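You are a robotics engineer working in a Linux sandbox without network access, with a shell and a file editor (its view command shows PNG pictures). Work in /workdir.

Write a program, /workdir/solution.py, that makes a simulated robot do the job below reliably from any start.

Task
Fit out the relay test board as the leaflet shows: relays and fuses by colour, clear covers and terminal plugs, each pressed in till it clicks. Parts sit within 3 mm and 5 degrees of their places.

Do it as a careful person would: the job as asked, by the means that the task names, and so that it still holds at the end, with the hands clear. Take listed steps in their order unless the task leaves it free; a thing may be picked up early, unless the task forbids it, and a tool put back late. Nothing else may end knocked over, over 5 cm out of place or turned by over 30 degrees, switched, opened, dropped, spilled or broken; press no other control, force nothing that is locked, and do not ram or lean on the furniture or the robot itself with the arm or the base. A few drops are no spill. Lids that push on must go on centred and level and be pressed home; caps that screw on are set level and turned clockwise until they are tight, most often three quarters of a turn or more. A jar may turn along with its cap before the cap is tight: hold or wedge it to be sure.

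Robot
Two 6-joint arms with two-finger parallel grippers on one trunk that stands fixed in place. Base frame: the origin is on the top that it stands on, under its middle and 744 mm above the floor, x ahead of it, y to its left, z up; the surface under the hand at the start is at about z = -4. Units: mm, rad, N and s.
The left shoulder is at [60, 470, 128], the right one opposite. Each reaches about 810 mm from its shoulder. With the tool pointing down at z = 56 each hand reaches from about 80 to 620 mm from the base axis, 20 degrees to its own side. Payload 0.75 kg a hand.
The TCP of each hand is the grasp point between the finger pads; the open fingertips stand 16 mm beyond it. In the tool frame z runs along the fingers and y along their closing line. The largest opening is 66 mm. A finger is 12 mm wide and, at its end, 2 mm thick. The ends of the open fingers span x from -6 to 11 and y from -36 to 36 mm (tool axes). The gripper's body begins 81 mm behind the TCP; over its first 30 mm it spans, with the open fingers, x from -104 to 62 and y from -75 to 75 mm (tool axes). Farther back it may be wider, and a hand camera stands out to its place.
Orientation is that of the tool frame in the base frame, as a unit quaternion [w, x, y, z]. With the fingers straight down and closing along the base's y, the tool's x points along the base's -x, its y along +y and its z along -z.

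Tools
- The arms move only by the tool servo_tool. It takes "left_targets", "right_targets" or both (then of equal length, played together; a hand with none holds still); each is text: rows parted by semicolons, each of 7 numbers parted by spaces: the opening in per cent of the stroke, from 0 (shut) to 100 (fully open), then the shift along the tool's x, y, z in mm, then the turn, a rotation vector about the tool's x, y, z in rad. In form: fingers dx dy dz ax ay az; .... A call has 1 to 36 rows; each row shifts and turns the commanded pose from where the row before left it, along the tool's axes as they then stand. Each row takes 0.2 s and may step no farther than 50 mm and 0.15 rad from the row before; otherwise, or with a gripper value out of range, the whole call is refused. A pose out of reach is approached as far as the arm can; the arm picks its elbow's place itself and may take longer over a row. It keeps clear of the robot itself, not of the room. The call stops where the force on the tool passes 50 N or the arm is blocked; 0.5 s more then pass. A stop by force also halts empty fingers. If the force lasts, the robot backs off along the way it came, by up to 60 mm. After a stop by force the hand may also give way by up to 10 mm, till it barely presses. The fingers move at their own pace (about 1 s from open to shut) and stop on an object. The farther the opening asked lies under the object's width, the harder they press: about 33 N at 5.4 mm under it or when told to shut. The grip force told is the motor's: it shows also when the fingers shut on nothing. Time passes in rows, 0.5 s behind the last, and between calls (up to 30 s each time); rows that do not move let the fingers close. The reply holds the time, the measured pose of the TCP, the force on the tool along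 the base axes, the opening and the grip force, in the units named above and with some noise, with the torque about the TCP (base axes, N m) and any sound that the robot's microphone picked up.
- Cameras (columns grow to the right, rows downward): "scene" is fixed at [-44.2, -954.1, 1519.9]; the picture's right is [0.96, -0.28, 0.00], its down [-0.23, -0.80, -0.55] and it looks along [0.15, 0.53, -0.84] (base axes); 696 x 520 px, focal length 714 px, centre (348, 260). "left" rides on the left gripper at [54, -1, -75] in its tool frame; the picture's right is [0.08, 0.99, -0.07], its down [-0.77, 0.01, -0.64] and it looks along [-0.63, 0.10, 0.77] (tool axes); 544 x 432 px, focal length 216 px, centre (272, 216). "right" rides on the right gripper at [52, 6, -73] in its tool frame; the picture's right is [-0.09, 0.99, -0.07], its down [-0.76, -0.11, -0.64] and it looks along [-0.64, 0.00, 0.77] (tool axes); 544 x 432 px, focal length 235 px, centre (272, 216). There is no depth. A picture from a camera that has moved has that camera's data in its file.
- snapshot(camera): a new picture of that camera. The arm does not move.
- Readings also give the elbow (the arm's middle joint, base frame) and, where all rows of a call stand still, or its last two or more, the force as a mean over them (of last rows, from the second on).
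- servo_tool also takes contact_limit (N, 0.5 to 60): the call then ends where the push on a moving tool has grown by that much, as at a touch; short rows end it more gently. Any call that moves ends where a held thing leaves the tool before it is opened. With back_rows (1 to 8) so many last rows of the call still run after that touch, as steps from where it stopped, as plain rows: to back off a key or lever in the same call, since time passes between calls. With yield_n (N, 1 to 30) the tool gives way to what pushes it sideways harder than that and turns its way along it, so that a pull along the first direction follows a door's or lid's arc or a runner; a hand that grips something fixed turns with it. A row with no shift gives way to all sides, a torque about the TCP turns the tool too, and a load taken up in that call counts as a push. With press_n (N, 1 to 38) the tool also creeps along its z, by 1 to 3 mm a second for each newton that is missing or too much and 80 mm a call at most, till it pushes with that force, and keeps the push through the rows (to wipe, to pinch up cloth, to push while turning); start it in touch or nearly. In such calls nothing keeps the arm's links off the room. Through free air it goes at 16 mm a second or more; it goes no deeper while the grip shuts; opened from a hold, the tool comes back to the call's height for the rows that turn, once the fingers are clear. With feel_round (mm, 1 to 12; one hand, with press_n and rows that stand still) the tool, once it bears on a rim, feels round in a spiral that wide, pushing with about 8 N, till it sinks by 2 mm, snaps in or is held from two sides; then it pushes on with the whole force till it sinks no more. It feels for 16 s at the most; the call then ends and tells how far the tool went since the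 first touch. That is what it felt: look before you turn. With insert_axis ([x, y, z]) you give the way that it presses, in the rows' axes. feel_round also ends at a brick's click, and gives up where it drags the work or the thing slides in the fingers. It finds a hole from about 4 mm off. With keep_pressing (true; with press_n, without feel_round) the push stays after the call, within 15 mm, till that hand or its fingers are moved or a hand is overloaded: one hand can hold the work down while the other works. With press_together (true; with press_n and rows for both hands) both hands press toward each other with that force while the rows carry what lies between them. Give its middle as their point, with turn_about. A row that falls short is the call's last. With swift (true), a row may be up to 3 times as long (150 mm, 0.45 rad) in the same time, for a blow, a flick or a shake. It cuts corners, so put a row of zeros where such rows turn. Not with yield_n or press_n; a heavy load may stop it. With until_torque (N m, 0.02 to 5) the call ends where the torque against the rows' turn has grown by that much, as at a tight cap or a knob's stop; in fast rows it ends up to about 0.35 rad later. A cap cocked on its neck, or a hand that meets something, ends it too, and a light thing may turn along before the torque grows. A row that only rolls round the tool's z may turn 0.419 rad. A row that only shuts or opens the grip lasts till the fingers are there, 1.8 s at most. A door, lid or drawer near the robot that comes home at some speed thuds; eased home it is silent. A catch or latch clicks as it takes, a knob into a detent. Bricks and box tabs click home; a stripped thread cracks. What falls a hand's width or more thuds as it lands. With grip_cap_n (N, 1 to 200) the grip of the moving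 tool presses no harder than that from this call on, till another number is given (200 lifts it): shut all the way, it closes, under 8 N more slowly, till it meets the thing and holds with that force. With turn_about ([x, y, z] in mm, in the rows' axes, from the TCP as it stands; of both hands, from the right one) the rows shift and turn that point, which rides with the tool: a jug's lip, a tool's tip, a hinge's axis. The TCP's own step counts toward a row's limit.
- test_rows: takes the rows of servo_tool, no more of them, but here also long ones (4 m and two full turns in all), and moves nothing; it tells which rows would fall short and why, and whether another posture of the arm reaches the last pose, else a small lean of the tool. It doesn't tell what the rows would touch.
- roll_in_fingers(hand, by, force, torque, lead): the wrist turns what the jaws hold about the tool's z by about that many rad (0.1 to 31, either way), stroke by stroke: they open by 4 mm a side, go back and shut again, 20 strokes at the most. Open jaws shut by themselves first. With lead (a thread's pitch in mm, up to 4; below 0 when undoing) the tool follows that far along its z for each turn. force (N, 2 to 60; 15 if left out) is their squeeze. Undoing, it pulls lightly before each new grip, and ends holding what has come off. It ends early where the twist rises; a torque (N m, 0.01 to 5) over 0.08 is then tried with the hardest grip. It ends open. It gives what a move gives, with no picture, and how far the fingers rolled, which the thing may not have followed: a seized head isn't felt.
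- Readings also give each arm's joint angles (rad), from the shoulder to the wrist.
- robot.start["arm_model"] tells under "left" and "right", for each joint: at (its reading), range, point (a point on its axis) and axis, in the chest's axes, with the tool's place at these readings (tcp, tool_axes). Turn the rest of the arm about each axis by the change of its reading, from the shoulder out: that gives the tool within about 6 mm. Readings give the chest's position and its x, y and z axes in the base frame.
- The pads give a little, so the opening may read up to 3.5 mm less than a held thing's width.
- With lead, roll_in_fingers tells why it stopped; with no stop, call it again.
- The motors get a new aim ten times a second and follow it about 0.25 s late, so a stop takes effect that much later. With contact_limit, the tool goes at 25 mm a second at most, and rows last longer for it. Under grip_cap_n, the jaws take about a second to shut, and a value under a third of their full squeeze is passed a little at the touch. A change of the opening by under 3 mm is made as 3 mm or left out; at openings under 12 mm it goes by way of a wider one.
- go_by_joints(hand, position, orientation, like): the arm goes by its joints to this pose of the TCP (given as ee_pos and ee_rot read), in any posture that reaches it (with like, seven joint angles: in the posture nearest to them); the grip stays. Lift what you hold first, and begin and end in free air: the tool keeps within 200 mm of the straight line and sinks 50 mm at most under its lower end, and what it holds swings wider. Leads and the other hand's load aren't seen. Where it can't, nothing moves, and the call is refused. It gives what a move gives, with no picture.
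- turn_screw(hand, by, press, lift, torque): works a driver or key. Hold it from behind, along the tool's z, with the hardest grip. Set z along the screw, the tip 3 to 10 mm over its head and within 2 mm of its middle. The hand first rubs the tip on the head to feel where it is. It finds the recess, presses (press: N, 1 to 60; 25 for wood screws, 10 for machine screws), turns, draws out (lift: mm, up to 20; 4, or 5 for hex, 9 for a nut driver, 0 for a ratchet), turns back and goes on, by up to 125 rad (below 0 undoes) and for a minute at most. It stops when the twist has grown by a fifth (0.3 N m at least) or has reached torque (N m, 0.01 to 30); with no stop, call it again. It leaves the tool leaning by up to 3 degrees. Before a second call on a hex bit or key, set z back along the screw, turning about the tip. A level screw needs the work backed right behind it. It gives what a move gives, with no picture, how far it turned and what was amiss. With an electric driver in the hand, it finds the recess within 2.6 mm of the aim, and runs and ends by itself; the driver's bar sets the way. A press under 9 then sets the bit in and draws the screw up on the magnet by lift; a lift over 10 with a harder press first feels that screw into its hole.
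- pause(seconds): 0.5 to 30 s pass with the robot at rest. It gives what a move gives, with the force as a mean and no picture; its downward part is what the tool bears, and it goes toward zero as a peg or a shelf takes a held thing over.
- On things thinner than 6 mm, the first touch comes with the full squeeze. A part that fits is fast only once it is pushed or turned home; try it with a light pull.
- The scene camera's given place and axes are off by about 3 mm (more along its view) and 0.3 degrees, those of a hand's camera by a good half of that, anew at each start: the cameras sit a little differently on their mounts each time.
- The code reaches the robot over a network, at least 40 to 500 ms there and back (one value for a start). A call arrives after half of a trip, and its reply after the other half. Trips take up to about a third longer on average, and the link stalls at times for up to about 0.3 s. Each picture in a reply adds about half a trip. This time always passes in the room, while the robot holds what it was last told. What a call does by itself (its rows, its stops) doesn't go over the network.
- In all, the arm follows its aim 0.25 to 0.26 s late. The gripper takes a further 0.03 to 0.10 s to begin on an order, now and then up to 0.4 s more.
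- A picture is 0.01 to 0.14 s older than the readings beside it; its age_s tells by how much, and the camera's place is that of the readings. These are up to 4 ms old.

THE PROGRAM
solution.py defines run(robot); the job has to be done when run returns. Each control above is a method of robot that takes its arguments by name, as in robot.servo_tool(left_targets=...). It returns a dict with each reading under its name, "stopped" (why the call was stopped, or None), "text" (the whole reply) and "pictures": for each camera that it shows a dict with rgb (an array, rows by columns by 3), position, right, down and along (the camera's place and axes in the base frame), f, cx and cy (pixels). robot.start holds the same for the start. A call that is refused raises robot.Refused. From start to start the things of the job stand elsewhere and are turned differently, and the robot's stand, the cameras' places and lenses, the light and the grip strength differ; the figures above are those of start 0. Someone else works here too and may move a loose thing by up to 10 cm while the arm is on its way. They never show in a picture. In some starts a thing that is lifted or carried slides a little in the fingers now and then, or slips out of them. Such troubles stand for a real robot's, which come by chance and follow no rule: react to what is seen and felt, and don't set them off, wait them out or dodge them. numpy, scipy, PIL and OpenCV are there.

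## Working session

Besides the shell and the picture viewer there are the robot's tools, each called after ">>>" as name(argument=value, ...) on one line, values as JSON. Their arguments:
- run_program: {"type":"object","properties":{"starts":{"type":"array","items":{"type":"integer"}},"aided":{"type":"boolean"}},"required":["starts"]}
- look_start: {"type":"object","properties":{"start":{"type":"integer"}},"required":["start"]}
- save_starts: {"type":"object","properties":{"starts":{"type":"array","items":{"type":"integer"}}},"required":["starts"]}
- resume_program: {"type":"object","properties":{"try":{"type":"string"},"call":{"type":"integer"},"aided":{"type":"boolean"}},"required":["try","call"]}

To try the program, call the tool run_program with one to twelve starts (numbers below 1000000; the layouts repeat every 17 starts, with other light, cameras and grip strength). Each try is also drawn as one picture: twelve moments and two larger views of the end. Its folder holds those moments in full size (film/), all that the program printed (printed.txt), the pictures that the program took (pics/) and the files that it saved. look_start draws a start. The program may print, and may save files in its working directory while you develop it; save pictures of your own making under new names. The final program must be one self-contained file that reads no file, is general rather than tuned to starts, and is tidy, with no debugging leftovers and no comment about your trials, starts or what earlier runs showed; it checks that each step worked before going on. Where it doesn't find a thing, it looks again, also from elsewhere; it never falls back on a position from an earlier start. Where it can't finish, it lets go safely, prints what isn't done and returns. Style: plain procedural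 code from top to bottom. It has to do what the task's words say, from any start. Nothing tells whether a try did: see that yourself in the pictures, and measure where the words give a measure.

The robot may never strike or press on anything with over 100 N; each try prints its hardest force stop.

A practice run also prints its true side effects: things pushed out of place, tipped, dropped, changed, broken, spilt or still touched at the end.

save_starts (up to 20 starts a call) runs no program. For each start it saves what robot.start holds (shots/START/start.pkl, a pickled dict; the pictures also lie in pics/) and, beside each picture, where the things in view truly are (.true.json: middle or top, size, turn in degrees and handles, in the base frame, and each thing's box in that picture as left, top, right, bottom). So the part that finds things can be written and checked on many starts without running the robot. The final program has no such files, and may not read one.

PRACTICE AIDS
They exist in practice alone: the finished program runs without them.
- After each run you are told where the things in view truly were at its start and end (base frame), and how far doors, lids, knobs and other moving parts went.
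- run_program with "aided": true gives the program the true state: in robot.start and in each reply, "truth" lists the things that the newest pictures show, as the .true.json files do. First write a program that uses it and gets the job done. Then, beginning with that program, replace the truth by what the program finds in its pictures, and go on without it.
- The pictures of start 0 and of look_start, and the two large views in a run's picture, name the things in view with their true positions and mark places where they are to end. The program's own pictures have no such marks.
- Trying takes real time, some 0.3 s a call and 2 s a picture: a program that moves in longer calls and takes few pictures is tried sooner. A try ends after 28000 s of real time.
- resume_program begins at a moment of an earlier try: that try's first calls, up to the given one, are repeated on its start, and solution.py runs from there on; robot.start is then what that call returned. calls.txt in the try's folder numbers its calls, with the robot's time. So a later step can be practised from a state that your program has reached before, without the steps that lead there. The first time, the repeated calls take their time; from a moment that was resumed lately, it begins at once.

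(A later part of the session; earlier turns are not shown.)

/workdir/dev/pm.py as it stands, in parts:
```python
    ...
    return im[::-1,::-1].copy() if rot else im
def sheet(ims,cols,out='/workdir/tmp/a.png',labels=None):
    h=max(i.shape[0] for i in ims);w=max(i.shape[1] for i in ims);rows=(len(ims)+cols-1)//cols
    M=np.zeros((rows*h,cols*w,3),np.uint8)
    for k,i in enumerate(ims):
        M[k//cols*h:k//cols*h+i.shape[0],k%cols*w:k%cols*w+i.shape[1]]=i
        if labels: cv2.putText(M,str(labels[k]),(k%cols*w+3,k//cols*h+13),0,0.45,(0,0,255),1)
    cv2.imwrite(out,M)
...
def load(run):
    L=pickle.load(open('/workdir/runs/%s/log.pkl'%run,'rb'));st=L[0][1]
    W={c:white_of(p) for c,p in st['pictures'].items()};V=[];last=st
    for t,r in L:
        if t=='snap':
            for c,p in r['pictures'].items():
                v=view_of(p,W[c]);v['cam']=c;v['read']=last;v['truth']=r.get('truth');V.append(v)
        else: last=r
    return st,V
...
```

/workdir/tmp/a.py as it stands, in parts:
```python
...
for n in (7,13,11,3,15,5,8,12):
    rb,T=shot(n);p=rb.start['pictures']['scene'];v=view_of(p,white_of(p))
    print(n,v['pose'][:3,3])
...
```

>>> run_program(starts=[0,1,2,3,4,5,6,7,8,9,10,11], aided=true)

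```text
start 0: the program ran to its end; ended at 111 s after 51 calls; force stops 0; side effects: none; picture: runs/011_start0/film.png
truly, at the start (base frame, mm): blue relay middle [222.0, 337.0, 19.0], turned -119.0 degrees; yellow relay middle [256.0, 386.0, 19.0], turned -21.0 degrees; yellow relay middle [245.0, 262.0, 19.0], turned 159.0 degrees; blue relay middle [248.0, 209.0, 19.0], turned -64.0 degrees; relay cover middle [323.0, 383.0, 18.0], turned -159.0 degrees; relay cover middle [324.0, 318.0, 18.0], turned 21.0 degrees; relay cover middle [351.0, 267.0, 18.0], turned 15.0 degrees; relay cover middle [351.0, 213.0, 18.0], turned -172.0 degrees; red fuse middle [331.0, -296.0, 16.0], turned -108.0 degrees; red fuse middle [316.0, -344.0, 16.0], turned -108.0 degrees; blue fuse middle [347.0, -248.0, 16.0], turned -108.0 degrees; red fuse middle [287.0, -399.0, 15.0], turned 70.0 degrees; terminal plug middle [246.0, -269.0, 12.0], turned -108.0 degrees; terminal plug middle [230.0, -317.0, 12.0], turned -108.0 degrees; terminal plug middle [215.0, -365.0, 12.0], turned -108.0 degrees; fuse tray middle [281.0, -306.0, 4.0], turned -108.0 degrees
truly, at the end (base frame, mm): blue relay middle [222.0, 337.0, 19.0], turned -119.0 degrees; yellow relay middle [256.0, 386.0, 19.0], turned -21.0 degrees; yellow relay middle [245.0, 262.0, 19.0], turned 159.0 degrees; blue relay middle [248.0, 209.0, 19.0], turned -64.0 degrees; relay cover middle [323.0, 383.0, 18.0], turned -159.0 degrees; relay cover middle [324.0, 318.0, 18.0], turned 21.0 degrees; relay cover middle [351.0, 267.0, 18.0], turned 15.0 degrees; relay cover middle [351.0, 213.0, 18.0], turned -172.0 degrees; red fuse middle [331.0, -296.0, 16.0], turned -108.0 degrees; red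 fuse middle [316.0, -344.0, 16.0], turned -108.0 degrees; blue fuse middle [347.0, -248.0, 16.0], turned -108.0 degrees; red fuse middle [287.0, -399.0, 15.0], turned 70.0 degrees; terminal plug middle [262.0, -220.0, 12.0], turned -108.0 degrees; terminal plug middle [246.0, -269.0, 12.0], turned -108.0 degrees; terminal plug middle [230.0, -317.0, 12.0], turned -108.0 degrees; terminal plug middle [215.0, -365.0, 12.0], turned -108.0 degrees
UNREACHABLE [400. 120. 265.]
UNREACHABLE [290.  30. 265.]
UNREACHABLE [ 400. -120.  265.]
UNREACHABLE [290. -30. 265.]

start 1: the program ran to its end; ended at 104 s after 51 calls; force stops 0; side effects: none; picture: runs/011_start1/film.png
truly, at the start (base frame, mm): blue relay middle [222.0, 404.0, 15.0], turned 131.0 degrees; yellow relay middle [259.0, 349.0, 15.0], turned -52.0 degrees; yellow relay middle [236.0, 282.0, 15.0], turned 0.0 degrees; blue relay middle [208.0, 235.0, 15.0], turned -148.0 degrees; relay cover middle [348.0, 389.0, 15.0], turned 122.0 degrees; relay cover middle [320.0, 332.0, 15.0], turned -126.0 degrees; relay cover middle [300.0, 283.0, 15.0], turned 30.0 degrees; relay cover middle [318.0, 218.0, 15.0], turned -31.0 degrees; red fuse middle [269.0, -247.0, 13.0], turned -87.0 degrees; red fuse middle [272.0, -300.0, 13.0], turned -87.0 degrees; blue fuse middle [266.0, -195.0, 13.0], turned -87.0 degrees; red fuse middle [275.0, -353.0, 13.0], turned -87.0 degrees; terminal plug middle [172.0, -200.0, 9.0], turned -87.0 degrees; terminal plug middle [175.0, -253.0, 9.0], turned -87.0 degrees; terminal plug middle [178.0, -306.0, 9.0], turned -87.0 degrees; terminal plug middle [181.0, -358.0, 9.0], turned -87.0 degrees
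truly, at the end (base frame, mm): blue relay middle [222.0, 404.0, 15.0], turned 131.0 degrees; yellow relay middle [259.0, 349.0, 15.0], turned -52.0 degrees; yellow relay middle [236.0, 282.0, 15.0], turned 0.0 degrees; blue relay middle [208.0, 235.0, 15.0], turned -148.0 degrees; relay cover middle [348.0, 389.0, 15.0], turned 122.0 degrees; relay cover middle [320.0, 332.0, 15.0], turned -126.0 degrees; relay cover middle [300.0, 283.0, 15.0], turned 30.0 degrees; relay cover middle [318.0, 218.0, 15.0], turned -31.0 degrees; red fuse middle [269.0, -247.0, 13.0], turned -87.0 degrees; red fuse middle [272.0, -300.0, 13.0], turned -87.0 degrees; blue fuse middle [266.0, -195.0, 13.0], turned -87.0 degrees; red fuse middle [275.0, -353.0, 13.0], turned -87.0 degrees; terminal plug middle [172.0, -200.0, 9.0], turned -87.0 degrees; terminal plug middle [175.0, -253.0, 9.0], turned -87.0 degrees; terminal plug middle [178.0, -306.0, 9.0], turned -87.0 degrees; terminal plug middle [181.0, -358.0, 9.0], turned -87.0 degrees
UNREACHABLE [400. 120. 265.]
UNREACHABLE [290.  30. 265.]
UNREACHABLE [ 400. -120.  265.]
UNREACHABLE [290. -30. 265.]

start 2: the program ran to its end; ended at 70 s after 43 calls; force stops 0; side effects: none; picture: runs/011_start2/film.png
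truly, at the start (base frame, mm): blue relay middle [329.0, 369.0, 19.0], turned 166.0 degrees; yellow relay middle [320.0, 314.0, 19.0], turned 35.0 degrees; yellow relay middle [284.0, 256.0, 19.0], turned 10.0 degrees; blue relay middle [272.0, 209.0, 19.0], turned 156.0 degrees; relay cover middle [410.0, 368.0, 19.0], turned 100.0 degrees; relay cover middle [369.0, 312.0, 19.0], turned -81.0 degrees; relay cover middle [375.0, 253.0, 19.0], turned 98.0 degrees; relay cover middle [366.0, 185.0, 19.0], turned -60.0 degrees; red fuse middle [189.0, -188.0, 16.0], turned -73.0 degrees; red fuse middle [203.0, -236.0, 16.0], turned -73.0 degrees; blue fuse middle [174.0, -140.0, 16.0], turned -73.0 degrees; red fuse middle [218.0, -283.0, 16.0], turned -73.0 degrees; terminal plug middle [89.0, -167.0, 13.0], turned -73.0 degrees; terminal plug middle [104.0, -214.0, 13.0], turned -73.0 degrees; terminal plug middle [140.0, -263.0, 12.0], turned -82.0 degrees; terminal plug middle [154.0, -302.0, 12.0], turned -66.0 degrees
truly, at the end (base frame, mm): blue relay middle [329.0, 369.0, 19.0], turned 166.0 degrees; yellow relay middle [320.0, 314.0, 19.0], turned 35.0 degrees; yellow relay middle [284.0, 256.0, 19.0], turned 10.0 degrees; blue relay middle [272.0, 209.0, 19.0], turned 156.0 degrees; relay cover middle [410.0, 368.0, 19.0], turned 100.0 degrees; relay cover middle [369.0, 312.0, 19.0], turned -81.0 degrees; relay cover middle [375.0, 253.0, 19.0], turned 98.0 degrees; relay cover middle [366.0, 185.0, 19.0], turned -60.0 degrees; red fuse middle [189.0, -188.0, 16.0], turned -73.0 degrees; red fuse middle [203.0, -236.0, 16.0], turned -73.0 degrees; blue fuse middle [174.0, -140.0, 16.0], turned -73.0 degrees; red fuse middle [218.0, -283.0, 16.0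], turned -73.0 degrees; terminal plug middle [89.0, -167.0, 13.0], turned -73.0 degrees; terminal plug middle [104.0, -214.0, 13.0], turned -73.0 degrees; terminal plug middle [140.0, -263.0, 12.0], turned -82.0 degrees; terminal plug middle [154.0, -302.0, 12.0], turned -66.0 degrees
UNREACHABLE [400. 120. 265.]
UNREACHABLE [290.  30. 265.]
UNREACHABLE [ 400. -120.  265.]
UNREACHABLE [290. -30. 265.]

start 3: the program ran to its end; ended at 68 s after 43 calls; force stops 0; side effects: none; picture: runs/011_start3/film.png
truly, at the start (base frame, mm): blue relay middle [261.0, 277.0, 16.0], turned -89.0 degrees; yellow relay middle [303.0, 437.0, 16.0], turned -113.0 degrees; yellow relay middle [287.0, 382.0, 16.0], turned 64.0 degrees; blue relay middle [297.0, 326.0, 16.0], turned -111.0 degrees; relay cover middle [411.0, 407.0, 16.0], turned 19.0 degrees; relay cover middle [381.0, 359.0, 16.0], turned -14.0 degrees; relay cover middle [371.0, 305.0, 16.0], turned 102.0 degrees; relay cover middle [372.0, 246.0, 16.0], turned -12.0 degrees; red fuse middle [180.0, -229.0, 12.0], turned 38.0 degrees; red fuse middle [163.0, -275.0, 13.0], turned -126.0 degrees; blue fuse middle [222.0, -195.0, 13.0], turned -126.0 degrees; red fuse middle [134.0, -315.0, 13.0], turned -126.0 degrees; terminal plug middle [151.0, -142.0, 10.0], turned -126.0 degrees; terminal plug middle [121.0, -183.0, 10.0], turned -126.0 degrees; terminal plug middle [92.0, -223.0, 10.0], turned -126.0 degrees; terminal plug middle [62.0, -263.0, 10.0], turned -126.0 degrees
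truly, at the end (base frame, mm): blue relay middle [261.0, 277.0, 16.0], turned -89.0 degrees; yellow relay middle [303.0, 437.0, 16.0], turned -113.0 degrees; yellow relay middle [287.0, 382.0, 16.0], turned 64.0 degrees; blue relay middle [297.0, 326.0, 16.0], turned -111.0 degrees; relay cover middle [411.0, 407.0, 16.0], turned 19.0 degrees; relay cover middle [381.0, 359.0, 16.0], turned -14.0 degrees; relay cover middle [371.0, 305.0, 16.0], turned 102.0 degrees; relay cover middle [372.0, 246.0, 16.0], turned -12.0 degrees; red fuse middle [180.0, -229.0, 12.0], turned 38.0 degrees; red fuse middle [163.0, -275.0, 13.0], turned -126.0 degrees; blue fuse middle [222.0, -195.0, 13.0], turned -126.0 degrees; red fuse middle [134.0, -315.0, 13.0], turned -126.0 degrees; terminal plug middle [151.0, -142.0, 10.0], turned -126.0 degrees; terminal plug middle [121.0, -183.0, 10.0], turned -126.0 degrees; terminal plug middle [92.0, -223.0, 10.0], turned -126.0 degrees; terminal plug middle [62.0, -263.0, 10.0], turned -126.0 degrees
UNREACHABLE [400. 120. 265.]
UNREACHABLE [290.  30. 265.]
UNREACHABLE [ 400. -120.  265.]
UNREACHABLE [290. -30. 265.]

start 4: the program ran to its end; ended at 102 s after 51 calls; force stops 0; side effects: none; picture: runs/011_start4/film.png
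truly, at the start (base frame, mm): blue relay middle [216.0, 287.0, 14.0], turned 146.0 degrees; yellow relay middle [186.0, 184.0, 14.0], turned -91.0 degrees; yellow relay middle [192.0, 238.0, 14.0], turned -110.0 degrees; blue relay middle [201.0, 359.0, 14.0], turned -102.0 degrees; relay cover middle [275.0, 346.0, 14.0], turned 2.0 degrees; relay cover middle [281.0, 285.0, 14.0], turned 159.0 degrees; relay cover middle [279.0, 226.0, 14.0], turned 178.0 degrees; relay cover middle [278.0, 171.0, 14.0], turned 162.0 degrees; red fuse middle [295.0, -265.0, 11.0], turned -99.0 degrees; red fuse middle [286.0, -319.0, 11.0], turned -99.0 degrees; blue fuse middle [303.0, -212.0, 11.0], turned -99.0 degrees; red fuse middle [278.0, -372.0, 11.0], turned -99.0 degrees; terminal plug middle [209.0, -197.0, 8.0], turned -99.0 degrees; terminal plug middle [220.0, -250.0, 8.0], turned -105.0 degrees; terminal plug middle [192.0, -304.0, 8.0], turned -99.0 degrees; terminal plug middle [183.0, -357.0, 8.0], turned -99.0 degrees
truly, at the end (base frame, mm): blue relay middle [216.0, 287.0, 14.0], turned 146.0 degrees; yellow relay middle [186.0, 184.0, 14.0], turned -91.0 degrees; yellow relay middle [192.0, 238.0, 14.0], turned -110.0 degrees; blue relay middle [201.0, 359.0, 14.0], turned -102.0 degrees; relay cover middle [275.0, 346.0, 14.0], turned 2.0 degrees; relay cover middle [281.0, 285.0, 14.0], turned 159.0 degrees; relay cover middle [279.0, 226.0, 14.0], turned 178.0 degrees; relay cover middle [278.0, 171.0, 14.0], turned 162.0 degrees; red fuse middle [295.0, -265.0, 11.0], turned -99.0 degrees; red fuse middle [286.0, -319.0, 11.0], turned -99.0 degrees; blue fuse middle [303.0, -212.0, 11.0], turned -99.0 degrees; red fuse middle [278.0, -372.0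, 11.0], turned -99.0 degrees; terminal plug middle [209.0, -197.0, 8.0], turned -99.0 degrees; terminal plug middle [220.0, -250.0, 8.0], turned -105.0 degrees; terminal plug middle [192.0, -304.0, 8.0], turned -99.0 degrees; terminal plug middle [183.0, -357.0, 8.0], turned -99.0 degrees
UNREACHABLE [400. 120. 265.]
UNREACHABLE [290.  30. 265.]
UNREACHABLE [ 400. -120.  265.]
UNREACHABLE [290. -30. 265.]

start 5: the program ran to its end; ended at 83 s after 43 calls; force stops 0; side effects: none; picture: runs/011_start5/film.png
truly, at the start (base frame, mm): blue relay middle [217.0, -205.0, 14.0], turned 72.0 degrees; yellow relay middle [213.0, -263.0, 14.0], turned -38.0 degrees; yellow relay middle [204.0, -372.0, 14.0], turned -108.0 degrees; blue relay middle [197.0, -316.0, 14.0], turned -31.0 degrees; relay cover middle [304.0, -218.0, 14.0], turned -127.0 degrees; relay cover middle [309.0, -271.0, 14.0], turned 75.0 degrees; relay cover middle [295.0, -324.0, 14.0], turned 120.0 degrees; relay cover middle [275.0, -387.0, 14.0], turned 86.0 degrees; red fuse middle [376.0, 318.0, 12.0], turned -95.0 degrees; red fuse middle [372.0, 264.0, 12.0], turned -95.0 degrees; blue fuse middle [381.0, 373.0, 12.0], turned -95.0 degrees; red fuse middle [367.0, 209.0, 12.0], turned -95.0 degrees; terminal plug middle [284.0, 381.0, 8.0], turned -95.0 degrees; terminal plug middle [280.0, 326.0, 8.0], turned -95.0 degrees; terminal plug middle [275.0, 272.0, 8.0], turned -95.0 degrees; terminal plug middle [270.0, 218.0, 8.0], turned -95.0 degrees
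truly, at the end (base frame, mm): blue relay middle [217.0, -205.0, 14.0], turned 72.0 degrees; yellow relay middle [213.0, -263.0, 14.0], turned -38.0 degrees; yellow relay middle [204.0, -372.0, 14.0], turned -108.0 degrees; blue relay middle [197.0, -316.0, 14.0], turned -31.0 degrees; relay cover middle [304.0, -218.0, 14.0], turned -127.0 degrees; relay cover middle [309.0, -271.0, 14.0], turned 75.0 degrees; relay cover middle [295.0, -324.0, 14.0], turned 120.0 degrees; relay cover middle [275.0, -387.0, 14.0], turned 86.0 degrees; red fuse middle [376.0, 318.0, 12.0], turned -95.0 degrees; blue fuse middle [381.0, 373.0, 12.0], turned -95.0 degrees; terminal plug middle [284.0, 381.0, 8.0], turned -95.0 degrees; terminal plug middle [280.0, 326.0, 8.0], turned -95.0 degrees; terminal plug middle [275.0, 272.0, 8.0], turned -95.0 degrees; terminal plug middle [270.0, 218.0, 8.0], turned -95.0 degrees; fuse tray middle [326.0, 295.0, -1.0], turned -95.0 degrees; relay tray middle [248.0, -294.0, -5.0], turned -95.0 degrees
UNREACHABLE [400. 120. 265.]
UNREACHABLE [290.  30. 265.]
UNREACHABLE [ 400. -120.  265.]
UNREACHABLE [290. -30. 265.]

start 6: the program ran to its end; ended at 70 s after 43 calls; force stops 0; side effects: none; picture: runs/011_start6/film.png
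truly, at the start (base frame, mm): blue relay middle [347.0, 322.0, 15.0], turned -24.0 degrees; yellow relay middle [381.0, 358.0, 15.0], turned -141.0 degrees; yellow relay middle [350.0, 265.0, 15.0], turned -168.0 degrees; blue relay middle [302.0, 219.0, 15.0], turned -130.0 degrees; relay cover middle [453.0, 359.0, 14.0], turned 79.0 degrees; relay cover middle [458.0, 295.0, 14.0], turned 165.0 degrees; relay cover middle [444.0, 238.0, 14.0], turned 64.0 degrees; relay cover middle [430.0, 190.0, 14.0], turned -117.0 degrees; red fuse middle [345.0, -328.0, 11.0], turned 54.0 degrees; red fuse middle [328.0, -369.0, 12.0], turned -126.0 degrees; blue fuse middle [392.0, -282.0, 12.0], turned -126.0 degrees; red fuse middle [296.0, -413.0, 12.0], turned -126.0 degrees; terminal plug middle [314.0, -225.0, 8.0], turned -126.0 degrees; terminal plug middle [282.0, -269.0, 8.0], turned -126.0 degrees; terminal plug middle [266.0, -327.0, 8.0], turned -118.0 degrees; terminal plug middle [218.0, -356.0, 8.0], turned -126.0 degrees
truly, at the end (base frame, mm): blue relay middle [347.0, 322.0, 15.0], turned -24.0 degrees; yellow relay middle [381.0, 358.0, 15.0], turned -141.0 degrees; yellow relay middle [350.0, 265.0, 15.0], turned -168.0 degrees; blue relay middle [302.0, 219.0, 15.0], turned -130.0 degrees; relay cover middle [453.0, 359.0, 14.0], turned 79.0 degrees; relay cover middle [458.0, 295.0, 14.0], turned 165.0 degrees; relay cover middle [444.0, 238.0, 14.0], turned 64.0 degrees; relay cover middle [430.0, 190.0, 14.0], turned -117.0 degrees; red fuse middle [345.0, -328.0, 11.0], turned 54.0 degrees; red fuse middle [328.0, -369.0, 12.0], turned -126.0 degrees; blue fuse middle [392.0, -282.0, 12.0], turned -126.0 degrees; red fuse middle [296.0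, -413.0, 12.0], turned -126.0 degrees; terminal plug middle [314.0, -225.0, 8.0], turned -126.0 degrees; terminal plug middle [282.0, -269.0, 8.0], turned -126.0 degrees; terminal plug middle [266.0, -327.0, 8.0], turned -118.0 degrees; terminal plug middle [218.0, -356.0, 8.0], turned -126.0 degrees
UNREACHABLE [400. 120. 265.]
UNREACHABLE [290.  30. 265.]
UNREACHABLE [ 400. -120.  265.]
UNREACHABLE [290. -30. 265.]

start 7: the program ran to its end; ended at 78 s after 43 calls; force stops 0; side effects: none; picture: runs/011_start7/film.png
truly, at the start (base frame, mm): blue relay middle [334.0, -428.0, 18.0], turned 16.0 degrees; yellow relay middle [321.0, -376.0, 18.0], turned 27.0 degrees; yellow relay middle [344.0, -252.0, 18.0], turned -42.0 degrees; blue relay middle [346.0, -309.0, 18.0], turned -26.0 degrees; relay cover middle [218.0, -419.0, 18.0], turned 4.0 degrees; relay cover middle [220.0, -351.0, 18.0], turned -100.0 degrees; relay cover middle [237.0, -307.0, 18.0], turned 82.0 degrees; relay cover middle [224.0, -248.0, 18.0], turned 180.0 degrees; red fuse middle [248.0, 212.0, 15.0], turned 92.0 degrees; red fuse middle [246.0, 265.0, 15.0], turned 92.0 degrees; blue fuse middle [250.0, 159.0, 15.0], turned 92.0 degrees; red fuse middle [245.0, 318.0, 15.0], turned 92.0 degrees; terminal plug middle [345.0, 162.0, 11.0], turned 92.0 degrees; terminal plug middle [343.0, 215.0, 11.0], turned 92.0 degrees; terminal plug middle [341.0, 268.0, 11.0], turned 92.0 degrees; terminal plug middle [339.0, 321.0, 11.0], turned 92.0 degrees
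truly, at the end (base frame, mm): blue relay middle [334.0, -428.0, 18.0], turned 16.0 degrees; yellow relay middle [321.0, -376.0, 18.0], turned 27.0 degrees; yellow relay middle [344.0, -252.0, 18.0], turned -42.0 degrees; blue relay middle [346.0, -309.0, 18.0], turned -26.0 degrees; relay cover middle [218.0, -419.0, 18.0], turned 4.0 degrees; relay cover middle [220.0, -351.0, 18.0], turned -100.0 degrees; relay cover middle [237.0, -307.0, 18.0], turned 82.0 degrees; relay cover middle [224.0, -248.0, 18.0], turned 180.0 degrees; red fuse middle [248.0, 212.0, 15.0], turned 92.0 degrees; red fuse middle [246.0, 265.0, 15.0], turned 92.0 degrees; blue fuse middle [250.0, 159.0, 15.0], turned 92.0 degrees; red fuse middle [245.0, 318.0, 15.0], turned 92.0 degrees; terminal plug middle [345.0, 162.0, 11.0], turned 92.0 degrees; terminal plug middle [343.0, 215.0, 11.0], turned 92.0 degrees; terminal plug middle [341.0, 268.0, 11.0], turned 92.0 degrees; terminal plug middle [339.0, 321.0, 11.0], turned 92.0 degrees
UNREACHABLE [400. 120. 265.]
UNREACHABLE [290.  30. 265.]
UNREACHABLE [ 400. -120.  265.]
UNREACHABLE [290. -30. 265.]

start 8: the program ran to its end; ended at 113 s after 59 calls; force stops 0; side effects: none; picture: runs/011_start8/film.png
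truly, at the start (base frame, mm): blue relay middle [231.0, 224.0, 16.0], turned -146.0 degrees; yellow relay middle [226.0, 292.0, 16.0], turned 111.0 degrees; yellow relay middle [248.0, 144.0, 16.0], turned 39.0 degrees; blue relay middle [202.0, 337.0, 16.0], turned -137.0 degrees; relay cover middle [328.0, 350.0, 16.0], turned 103.0 degrees; relay cover middle [326.0, 289.0, 16.0], turned -155.0 degrees; relay cover middle [333.0, 231.0, 16.0], turned -160.0 degrees; relay cover middle [340.0, 173.0, 16.0], turned 3.0 degrees; red fuse middle [343.0, -315.0, 13.0], turned -100.0 degrees; red fuse middle [333.0, -372.0, 13.0], turned -100.0 degrees; blue fuse middle [353.0, -259.0, 13.0], turned -100.0 degrees; red fuse middle [323.0, -428.0, 13.0], turned -100.0 degrees; terminal plug middle [253.0, -242.0, 9.0], turned -100.0 degrees; terminal plug middle [243.0, -298.0, 9.0], turned -100.0 degrees; terminal plug middle [233.0, -354.0, 9.0], turned -100.0 degrees; terminal plug middle [223.0, -410.0, 9.0], turned -100.0 degrees
truly, at the end (base frame, mm): blue relay middle [231.0, 224.0, 16.0], turned -146.0 degrees; yellow relay middle [226.0, 292.0, 16.0], turned 111.0 degrees; yellow relay middle [248.0, 144.0, 16.0], turned 39.0 degrees; blue relay middle [202.0, 337.0, 16.0], turned -137.0 degrees; relay cover middle [328.0, 350.0, 16.0], turned 103.0 degrees; relay cover middle [326.0, 289.0, 16.0], turned -155.0 degrees; relay cover middle [333.0, 231.0, 16.0], turned -160.0 degrees; relay cover middle [340.0, 173.0, 16.0], turned 3.0 degrees; red fuse middle [343.0, -315.0, 13.0], turned -100.0 degrees; red fuse middle [333.0, -372.0, 13.0], turned -100.0 degrees; blue fuse middle [353.0, -259.0, 13.0], turned -100.0 degrees; red fuse middle [323.0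, -428.0, 13.0], turned -100.0 degrees; terminal plug middle [253.0, -242.0, 9.0], turned -100.0 degrees; terminal plug middle [243.0, -298.0, 9.0], turned -100.0 degrees; terminal plug middle [233.0, -354.0, 9.0], turned -100.0 degrees; terminal plug middle [223.0, -410.0, 9.0], turned -100.0 degrees
UNREACHABLE [400. 120. 265.]
UNREACHABLE [290.  30. 265.]
UNREACHABLE [ 400. -120.  265.]
UNREACHABLE [290. -30. 265.]

start 9: the program ran to its end; ended at 69 s after 43 calls; force stops 0; side effects: none; picture: runs/011_start9/film.png
truly, at the start (base frame, mm): blue relay middle [271.0, 204.0, 24.0], turned 126.0 degrees; yellow relay middle [246.0, 375.0, 24.0], turned -143.0 degrees; yellow relay middle [272.0, 263.0, 24.0], turned 93.0 degrees; blue relay middle [262.0, 310.0, 24.0], turned 98.0 degrees; relay cover middle [348.0, 373.0, 23.0], turned -67.0 degrees; relay cover middle [353.0, 319.0, 23.0], turned 95.0 degrees; relay cover middle [338.0, 264.0, 23.0], turned -67.0 degrees; relay cover middle [371.0, 205.0, 23.0], turned 116.0 degrees; red fuse middle [404.0, -290.0, 21.0], turned -70.0 degrees; red fuse middle [412.0, -358.0, 20.0], turned 95.0 degrees; blue fuse middle [370.0, -233.0, 20.0], turned 100.0 degrees; red fuse middle [444.0, -400.0, 21.0], turned -70.0 degrees; terminal plug middle [287.0, -270.0, 17.0], turned -70.0 degrees; terminal plug middle [307.0, -325.0, 17.0], turned -70.0 degrees; terminal plug middle [327.0, -380.0, 17.0], turned -70.0 degrees; terminal plug middle [347.0, -435.0, 17.0], turned -70.0 degrees
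truly, at the end (base frame, mm): blue relay middle [271.0, 204.0, 24.0], turned 126.0 degrees; yellow relay middle [246.0, 375.0, 24.0], turned -143.0 degrees; yellow relay middle [272.0, 263.0, 24.0], turned 93.0 degrees; blue relay middle [262.0, 310.0, 24.0], turned 98.0 degrees; relay cover middle [348.0, 373.0, 23.0], turned -67.0 degrees; relay cover middle [353.0, 319.0, 23.0], turned 95.0 degrees; relay cover middle [338.0, 264.0, 23.0], turned -67.0 degrees; relay cover middle [371.0, 205.0, 23.0], turned 116.0 degrees; red fuse middle [404.0, -290.0, 21.0], turned -70.0 degrees; red fuse middle [412.0, -358.0, 20.0], turned 95.0 degrees; blue fuse middle [370.0, -233.0, 20.0], turned 100.0 degrees; red fuse middle [444.0, -400.0, 21.0], turned -70.0 degrees; terminal plug middle [287.0, -270.0, 17.0], turned -70.0 degrees; terminal plug middle [307.0, -325.0, 17.0], turned -70.0 degrees; terminal plug middle [327.0, -380.0, 17.0], turned -70.0 degrees; terminal plug middle [347.0, -435.0, 17.0], turned -70.0 degrees
UNREACHABLE [400. 120. 265.]
UNREACHABLE [290.  30. 265.]
UNREACHABLE [ 400. -120.  265.]
UNREACHABLE [290. -30. 265.]

start 10: the program ran to its end; ended at 72 s after 42 calls; force stops 0; side effects: none; picture: runs/011_start10/film.png
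truly, at the start (base frame, mm): blue relay middle [195.0, 247.0, 21.0], turned 35.0 degrees; yellow relay middle [226.0, 207.0, 21.0], turned 32.0 degrees; yellow relay middle [215.0, 296.0, 21.0], turned -28.0 degrees; blue relay middle [218.0, 144.0, 21.0], turned 137.0 degrees; relay cover middle [287.0, 320.0, 21.0], turned 114.0 degrees; relay cover middle [288.0, 265.0, 21.0], turned 179.0 degrees; relay cover middle [319.0, 204.0, 21.0], turned -31.0 degrees; relay cover middle [311.0, 152.0, 21.0], turned -133.0 degrees; red fuse middle [377.0, -349.0, 18.0], turned -93.0 degrees; red fuse middle [374.0, -399.0, 18.0], turned -93.0 degrees; blue fuse middle [379.0, -298.0, 18.0], turned -93.0 degrees; red fuse middle [372.0, -450.0, 18.0], turned -93.0 degrees; terminal plug middle [289.0, -293.0, 15.0], turned -93.0 degrees; terminal plug middle [287.0, -344.0, 15.0], turned -93.0 degrees; terminal plug middle [284.0, -395.0, 15.0], turned -93.0 degrees; terminal plug middle [299.0, -436.0, 15.0], turned -88.0 degrees
truly, at the end (base frame, mm): blue relay middle [195.0, 247.0, 21.0], turned 35.0 degrees; yellow relay middle [226.0, 207.0, 21.0], turned 32.0 degrees; yellow relay middle [215.0, 296.0, 21.0], turned -28.0 degrees; blue relay middle [218.0, 144.0, 21.0], turned 137.0 degrees; relay cover middle [287.0, 320.0, 21.0], turned 114.0 degrees; relay cover middle [288.0, 265.0, 21.0], turned 179.0 degrees; relay cover middle [319.0, 204.0, 21.0], turned -31.0 degrees; relay cover middle [311.0, 152.0, 21.0], turned -133.0 degrees; red fuse middle [377.0, -349.0, 18.0], turned -93.0 degrees; red fuse middle [374.0, -399.0, 18.0], turned -93.0 degrees; blue fuse middle [379.0, -298.0, 18.0], turned -93.0 degrees; red fuse middle [372.0, -450.0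, 18.0], turned -93.0 degrees; terminal plug middle [289.0, -293.0, 15.0], turned -93.0 degrees; terminal plug middle [287.0, -344.0, 15.0], turned -93.0 degrees; terminal plug middle [284.0, -395.0, 15.0], turned -93.0 degrees; terminal plug middle [299.0, -436.0, 15.0], turned -88.0 degrees
UNREACHABLE [287.65  15.17 265.  ]
UNREACHABLE [400. 120. 265.]
UNREACHABLE [290.  30. 265.]
UNREACHABLE [ 400. -120.  265.]
UNREACHABLE [290. -30. 265.]

start 11: the program ran to its end; ended at 78 s after 42 calls; force stops 0; side effects: none; picture: runs/011_start11/film.png
truly, at the start (base frame, mm): blue relay middle [198.0, 241.0, 22.0], turned -26.0 degrees; yellow relay middle [176.0, 308.0, 22.0], turned -173.0 degrees; yellow relay middle [192.0, 136.0, 22.0], turned 77.0 degrees; blue relay middle [201.0, 180.0, 22.0], turned 71.0 degrees; relay cover middle [279.0, 314.0, 22.0], turned 11.0 degrees; relay cover middle [285.0, 256.0, 22.0], turned 5.0 degrees; relay cover middle [292.0, 198.0, 22.0], turned 14.0 degrees; relay cover middle [298.0, 139.0, 22.0], turned -100.0 degrees; red fuse middle [374.0, -317.0, 19.0], turned -83.0 degrees; red fuse middle [368.0, -387.0, 18.0], turned 112.0 degrees; blue fuse middle [367.0, -259.0, 19.0], turned -83.0 degrees; red fuse middle [388.0, -433.0, 19.0], turned -83.0 degrees; terminal plug middle [264.0, -272.0, 15.0], turned -83.0 degrees; terminal plug middle [271.0, -330.0, 15.0], turned -83.0 degrees; terminal plug middle [278.0, -387.0, 15.0], turned -83.0 degrees; terminal plug middle [285.0, -445.0, 15.0], turned -83.0 degrees
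truly, at the end (base frame, mm): blue relay middle [198.0, 241.0, 22.0], turned -26.0 degrees; yellow relay middle [176.0, 308.0, 22.0], turned -173.0 degrees; yellow relay middle [192.0, 136.0, 22.0], turned 77.0 degrees; blue relay middle [201.0, 180.0, 22.0], turned 71.0 degrees; relay cover middle [279.0, 314.0, 22.0], turned 11.0 degrees; relay cover middle [285.0, 256.0, 22.0], turned 5.0 degrees; relay cover middle [292.0, 198.0, 22.0], turned 14.0 degrees; relay cover middle [298.0, 139.0, 22.0], turned -100.0 degrees; red fuse middle [374.0, -317.0, 19.0], turned -83.0 degrees; red fuse middle [368.0, -387.0, 18.0], turned 112.0 degrees; blue fuse middle [367.0, -259.0, 19.0], turned -83.0 degrees; red fuse middle [388.0, -433.0, 19.0], turned -83.0 degrees; terminal plug middle [264.0, -272.0, 15.0], turned -83.0 degrees; terminal plug middle [271.0, -330.0, 15.0], turned -83.0 degrees; terminal plug middle [278.0, -387.0, 15.0], turned -83.0 degrees; terminal plug middle [285.0, -445.0, 15.0], turned -83.0 degrees
UNREACHABLE [350.47  33.55 265.  ]
UNREACHABLE [400. 120. 265.]
UNREACHABLE [290.  30. 265.]
UNREACHABLE [ 400. -120.  265.]
UNREACHABLE [290. -30. 265.]
```

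```bash
cd /workdir && for n in 0 3 7 11; do grep -E "spot|board" runs/011_start$n/debug.txt | cut -c1-110; done; ls runs/011_start0/pics | grep png | tr '\n' ' '; cat > dev/sh.py <<'E'
# sh.py run cols scale idx... : montage of logged pictures (log indices, or 'all')
import sys,pickle,cv2,numpy as np
run,cols,sc=sys.argv[1],int(sys.argv[2]),float(sys.argv[3])
L=pickle.load(open('/workdir/runs/%s/log.pkl'%run,'rb'))
idx=[k for k,(t,r) in enumerate(L) if t=='snap']
if sys.argv[4]!='all':
    want=[]
    for a in sys.argv[4:]:
        lo,hi=(a.split('-')*2)[:2];want+=[k for k in idx if int(lo)<=k<=int(hi)]
    idx=want
ims=[]
for k in idx:
    for c,p in L[k][1]['pictures'].items():
        im=p['rgb']
        if isinstance(im,bytes): im=cv2.imdecode(np.frombuffer(im,np.uint8),1)
        im=im[...,::-1];im=im[::-1,::-1] if c!='scene' else im
        im=cv2.resize(np.ascontiguousarray(im),(int(544*sc),int(432*sc)),interpolation=cv2.INTER_AREA if sc<1 else cv2.INTER_CUBIC);cv2.putText(im,'%d%s'%(k,c[0]),(3,14),0,0.5,(0,255,255),1);ims.append(im)
while len(ims)%cols: ims.append(ims[0]*0)
cv2.imwrite('/workdir/tmp/a.png',np.vstack([np.hstack(ims[i:i+cols]) for i in range(0,len(ims),cols)]))
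E
python dev/sh.py 011_start8 6 0.58 all
```

```text
13 spot [20.81 86.33  7.12] [ -3.24   4.96 -88.48] 0.04 0.3
32 spot [263.8   14.43  -6.99] [ 1.71 -0.75  7.99] 0.48 0.4
34 board [259.86 -12.6   11.48] [-1.13  0.19  7.33] 0.56 0.51
36 board [260.74  -9.84  12.1 ] [-0.17 -0.23  5.77] 0.59 0.52
38 board [259.56  -7.78  12.08] [-0.03 -0.21  5.66] 0.58 0.52
40 board [260.96  -9.44  11.49] [-0.09 -0.12  5.7 ] 0.61 0.5
13 spot [81.92 88.37 58.61] [ -1.15   0.45 -58.95] 0.01 0.35
32 spot [ 38.49 -29.37 -22.18] [   5.25    4.13 -169.45] 0.04 0.36
13 spot [  0.64  27.61 -10.01] [  -1.97    2.33 -105.35] 0.03 0.32
32 spot [ 117.03 -307.49  -20.81] [-6.51 -0.4  -1.82] 0.05 0.41
12 spot [ 97.43 319.52  -1.01] [-0.1   0.39 43.67] 0.07 0.39
31 spot [ 67.94 -36.68  29.17] [-0.52  0.56 93.86] 0.01 0.29
000_left.png 000_right.png 000_scene.png 006_scene.png 008_left.png 011_left.png 012_left.png 015_left.png 016_left.png 020_left.png 022_left.png 025_left.png 028_left.png 033_right.png 036_right.png 037_right.png 040_right.png 041_right.png 044_right.png 046_right.png 049_right.png 052_right.png 056_right.png 059_right.png 061_right.png 064_right.png 
```

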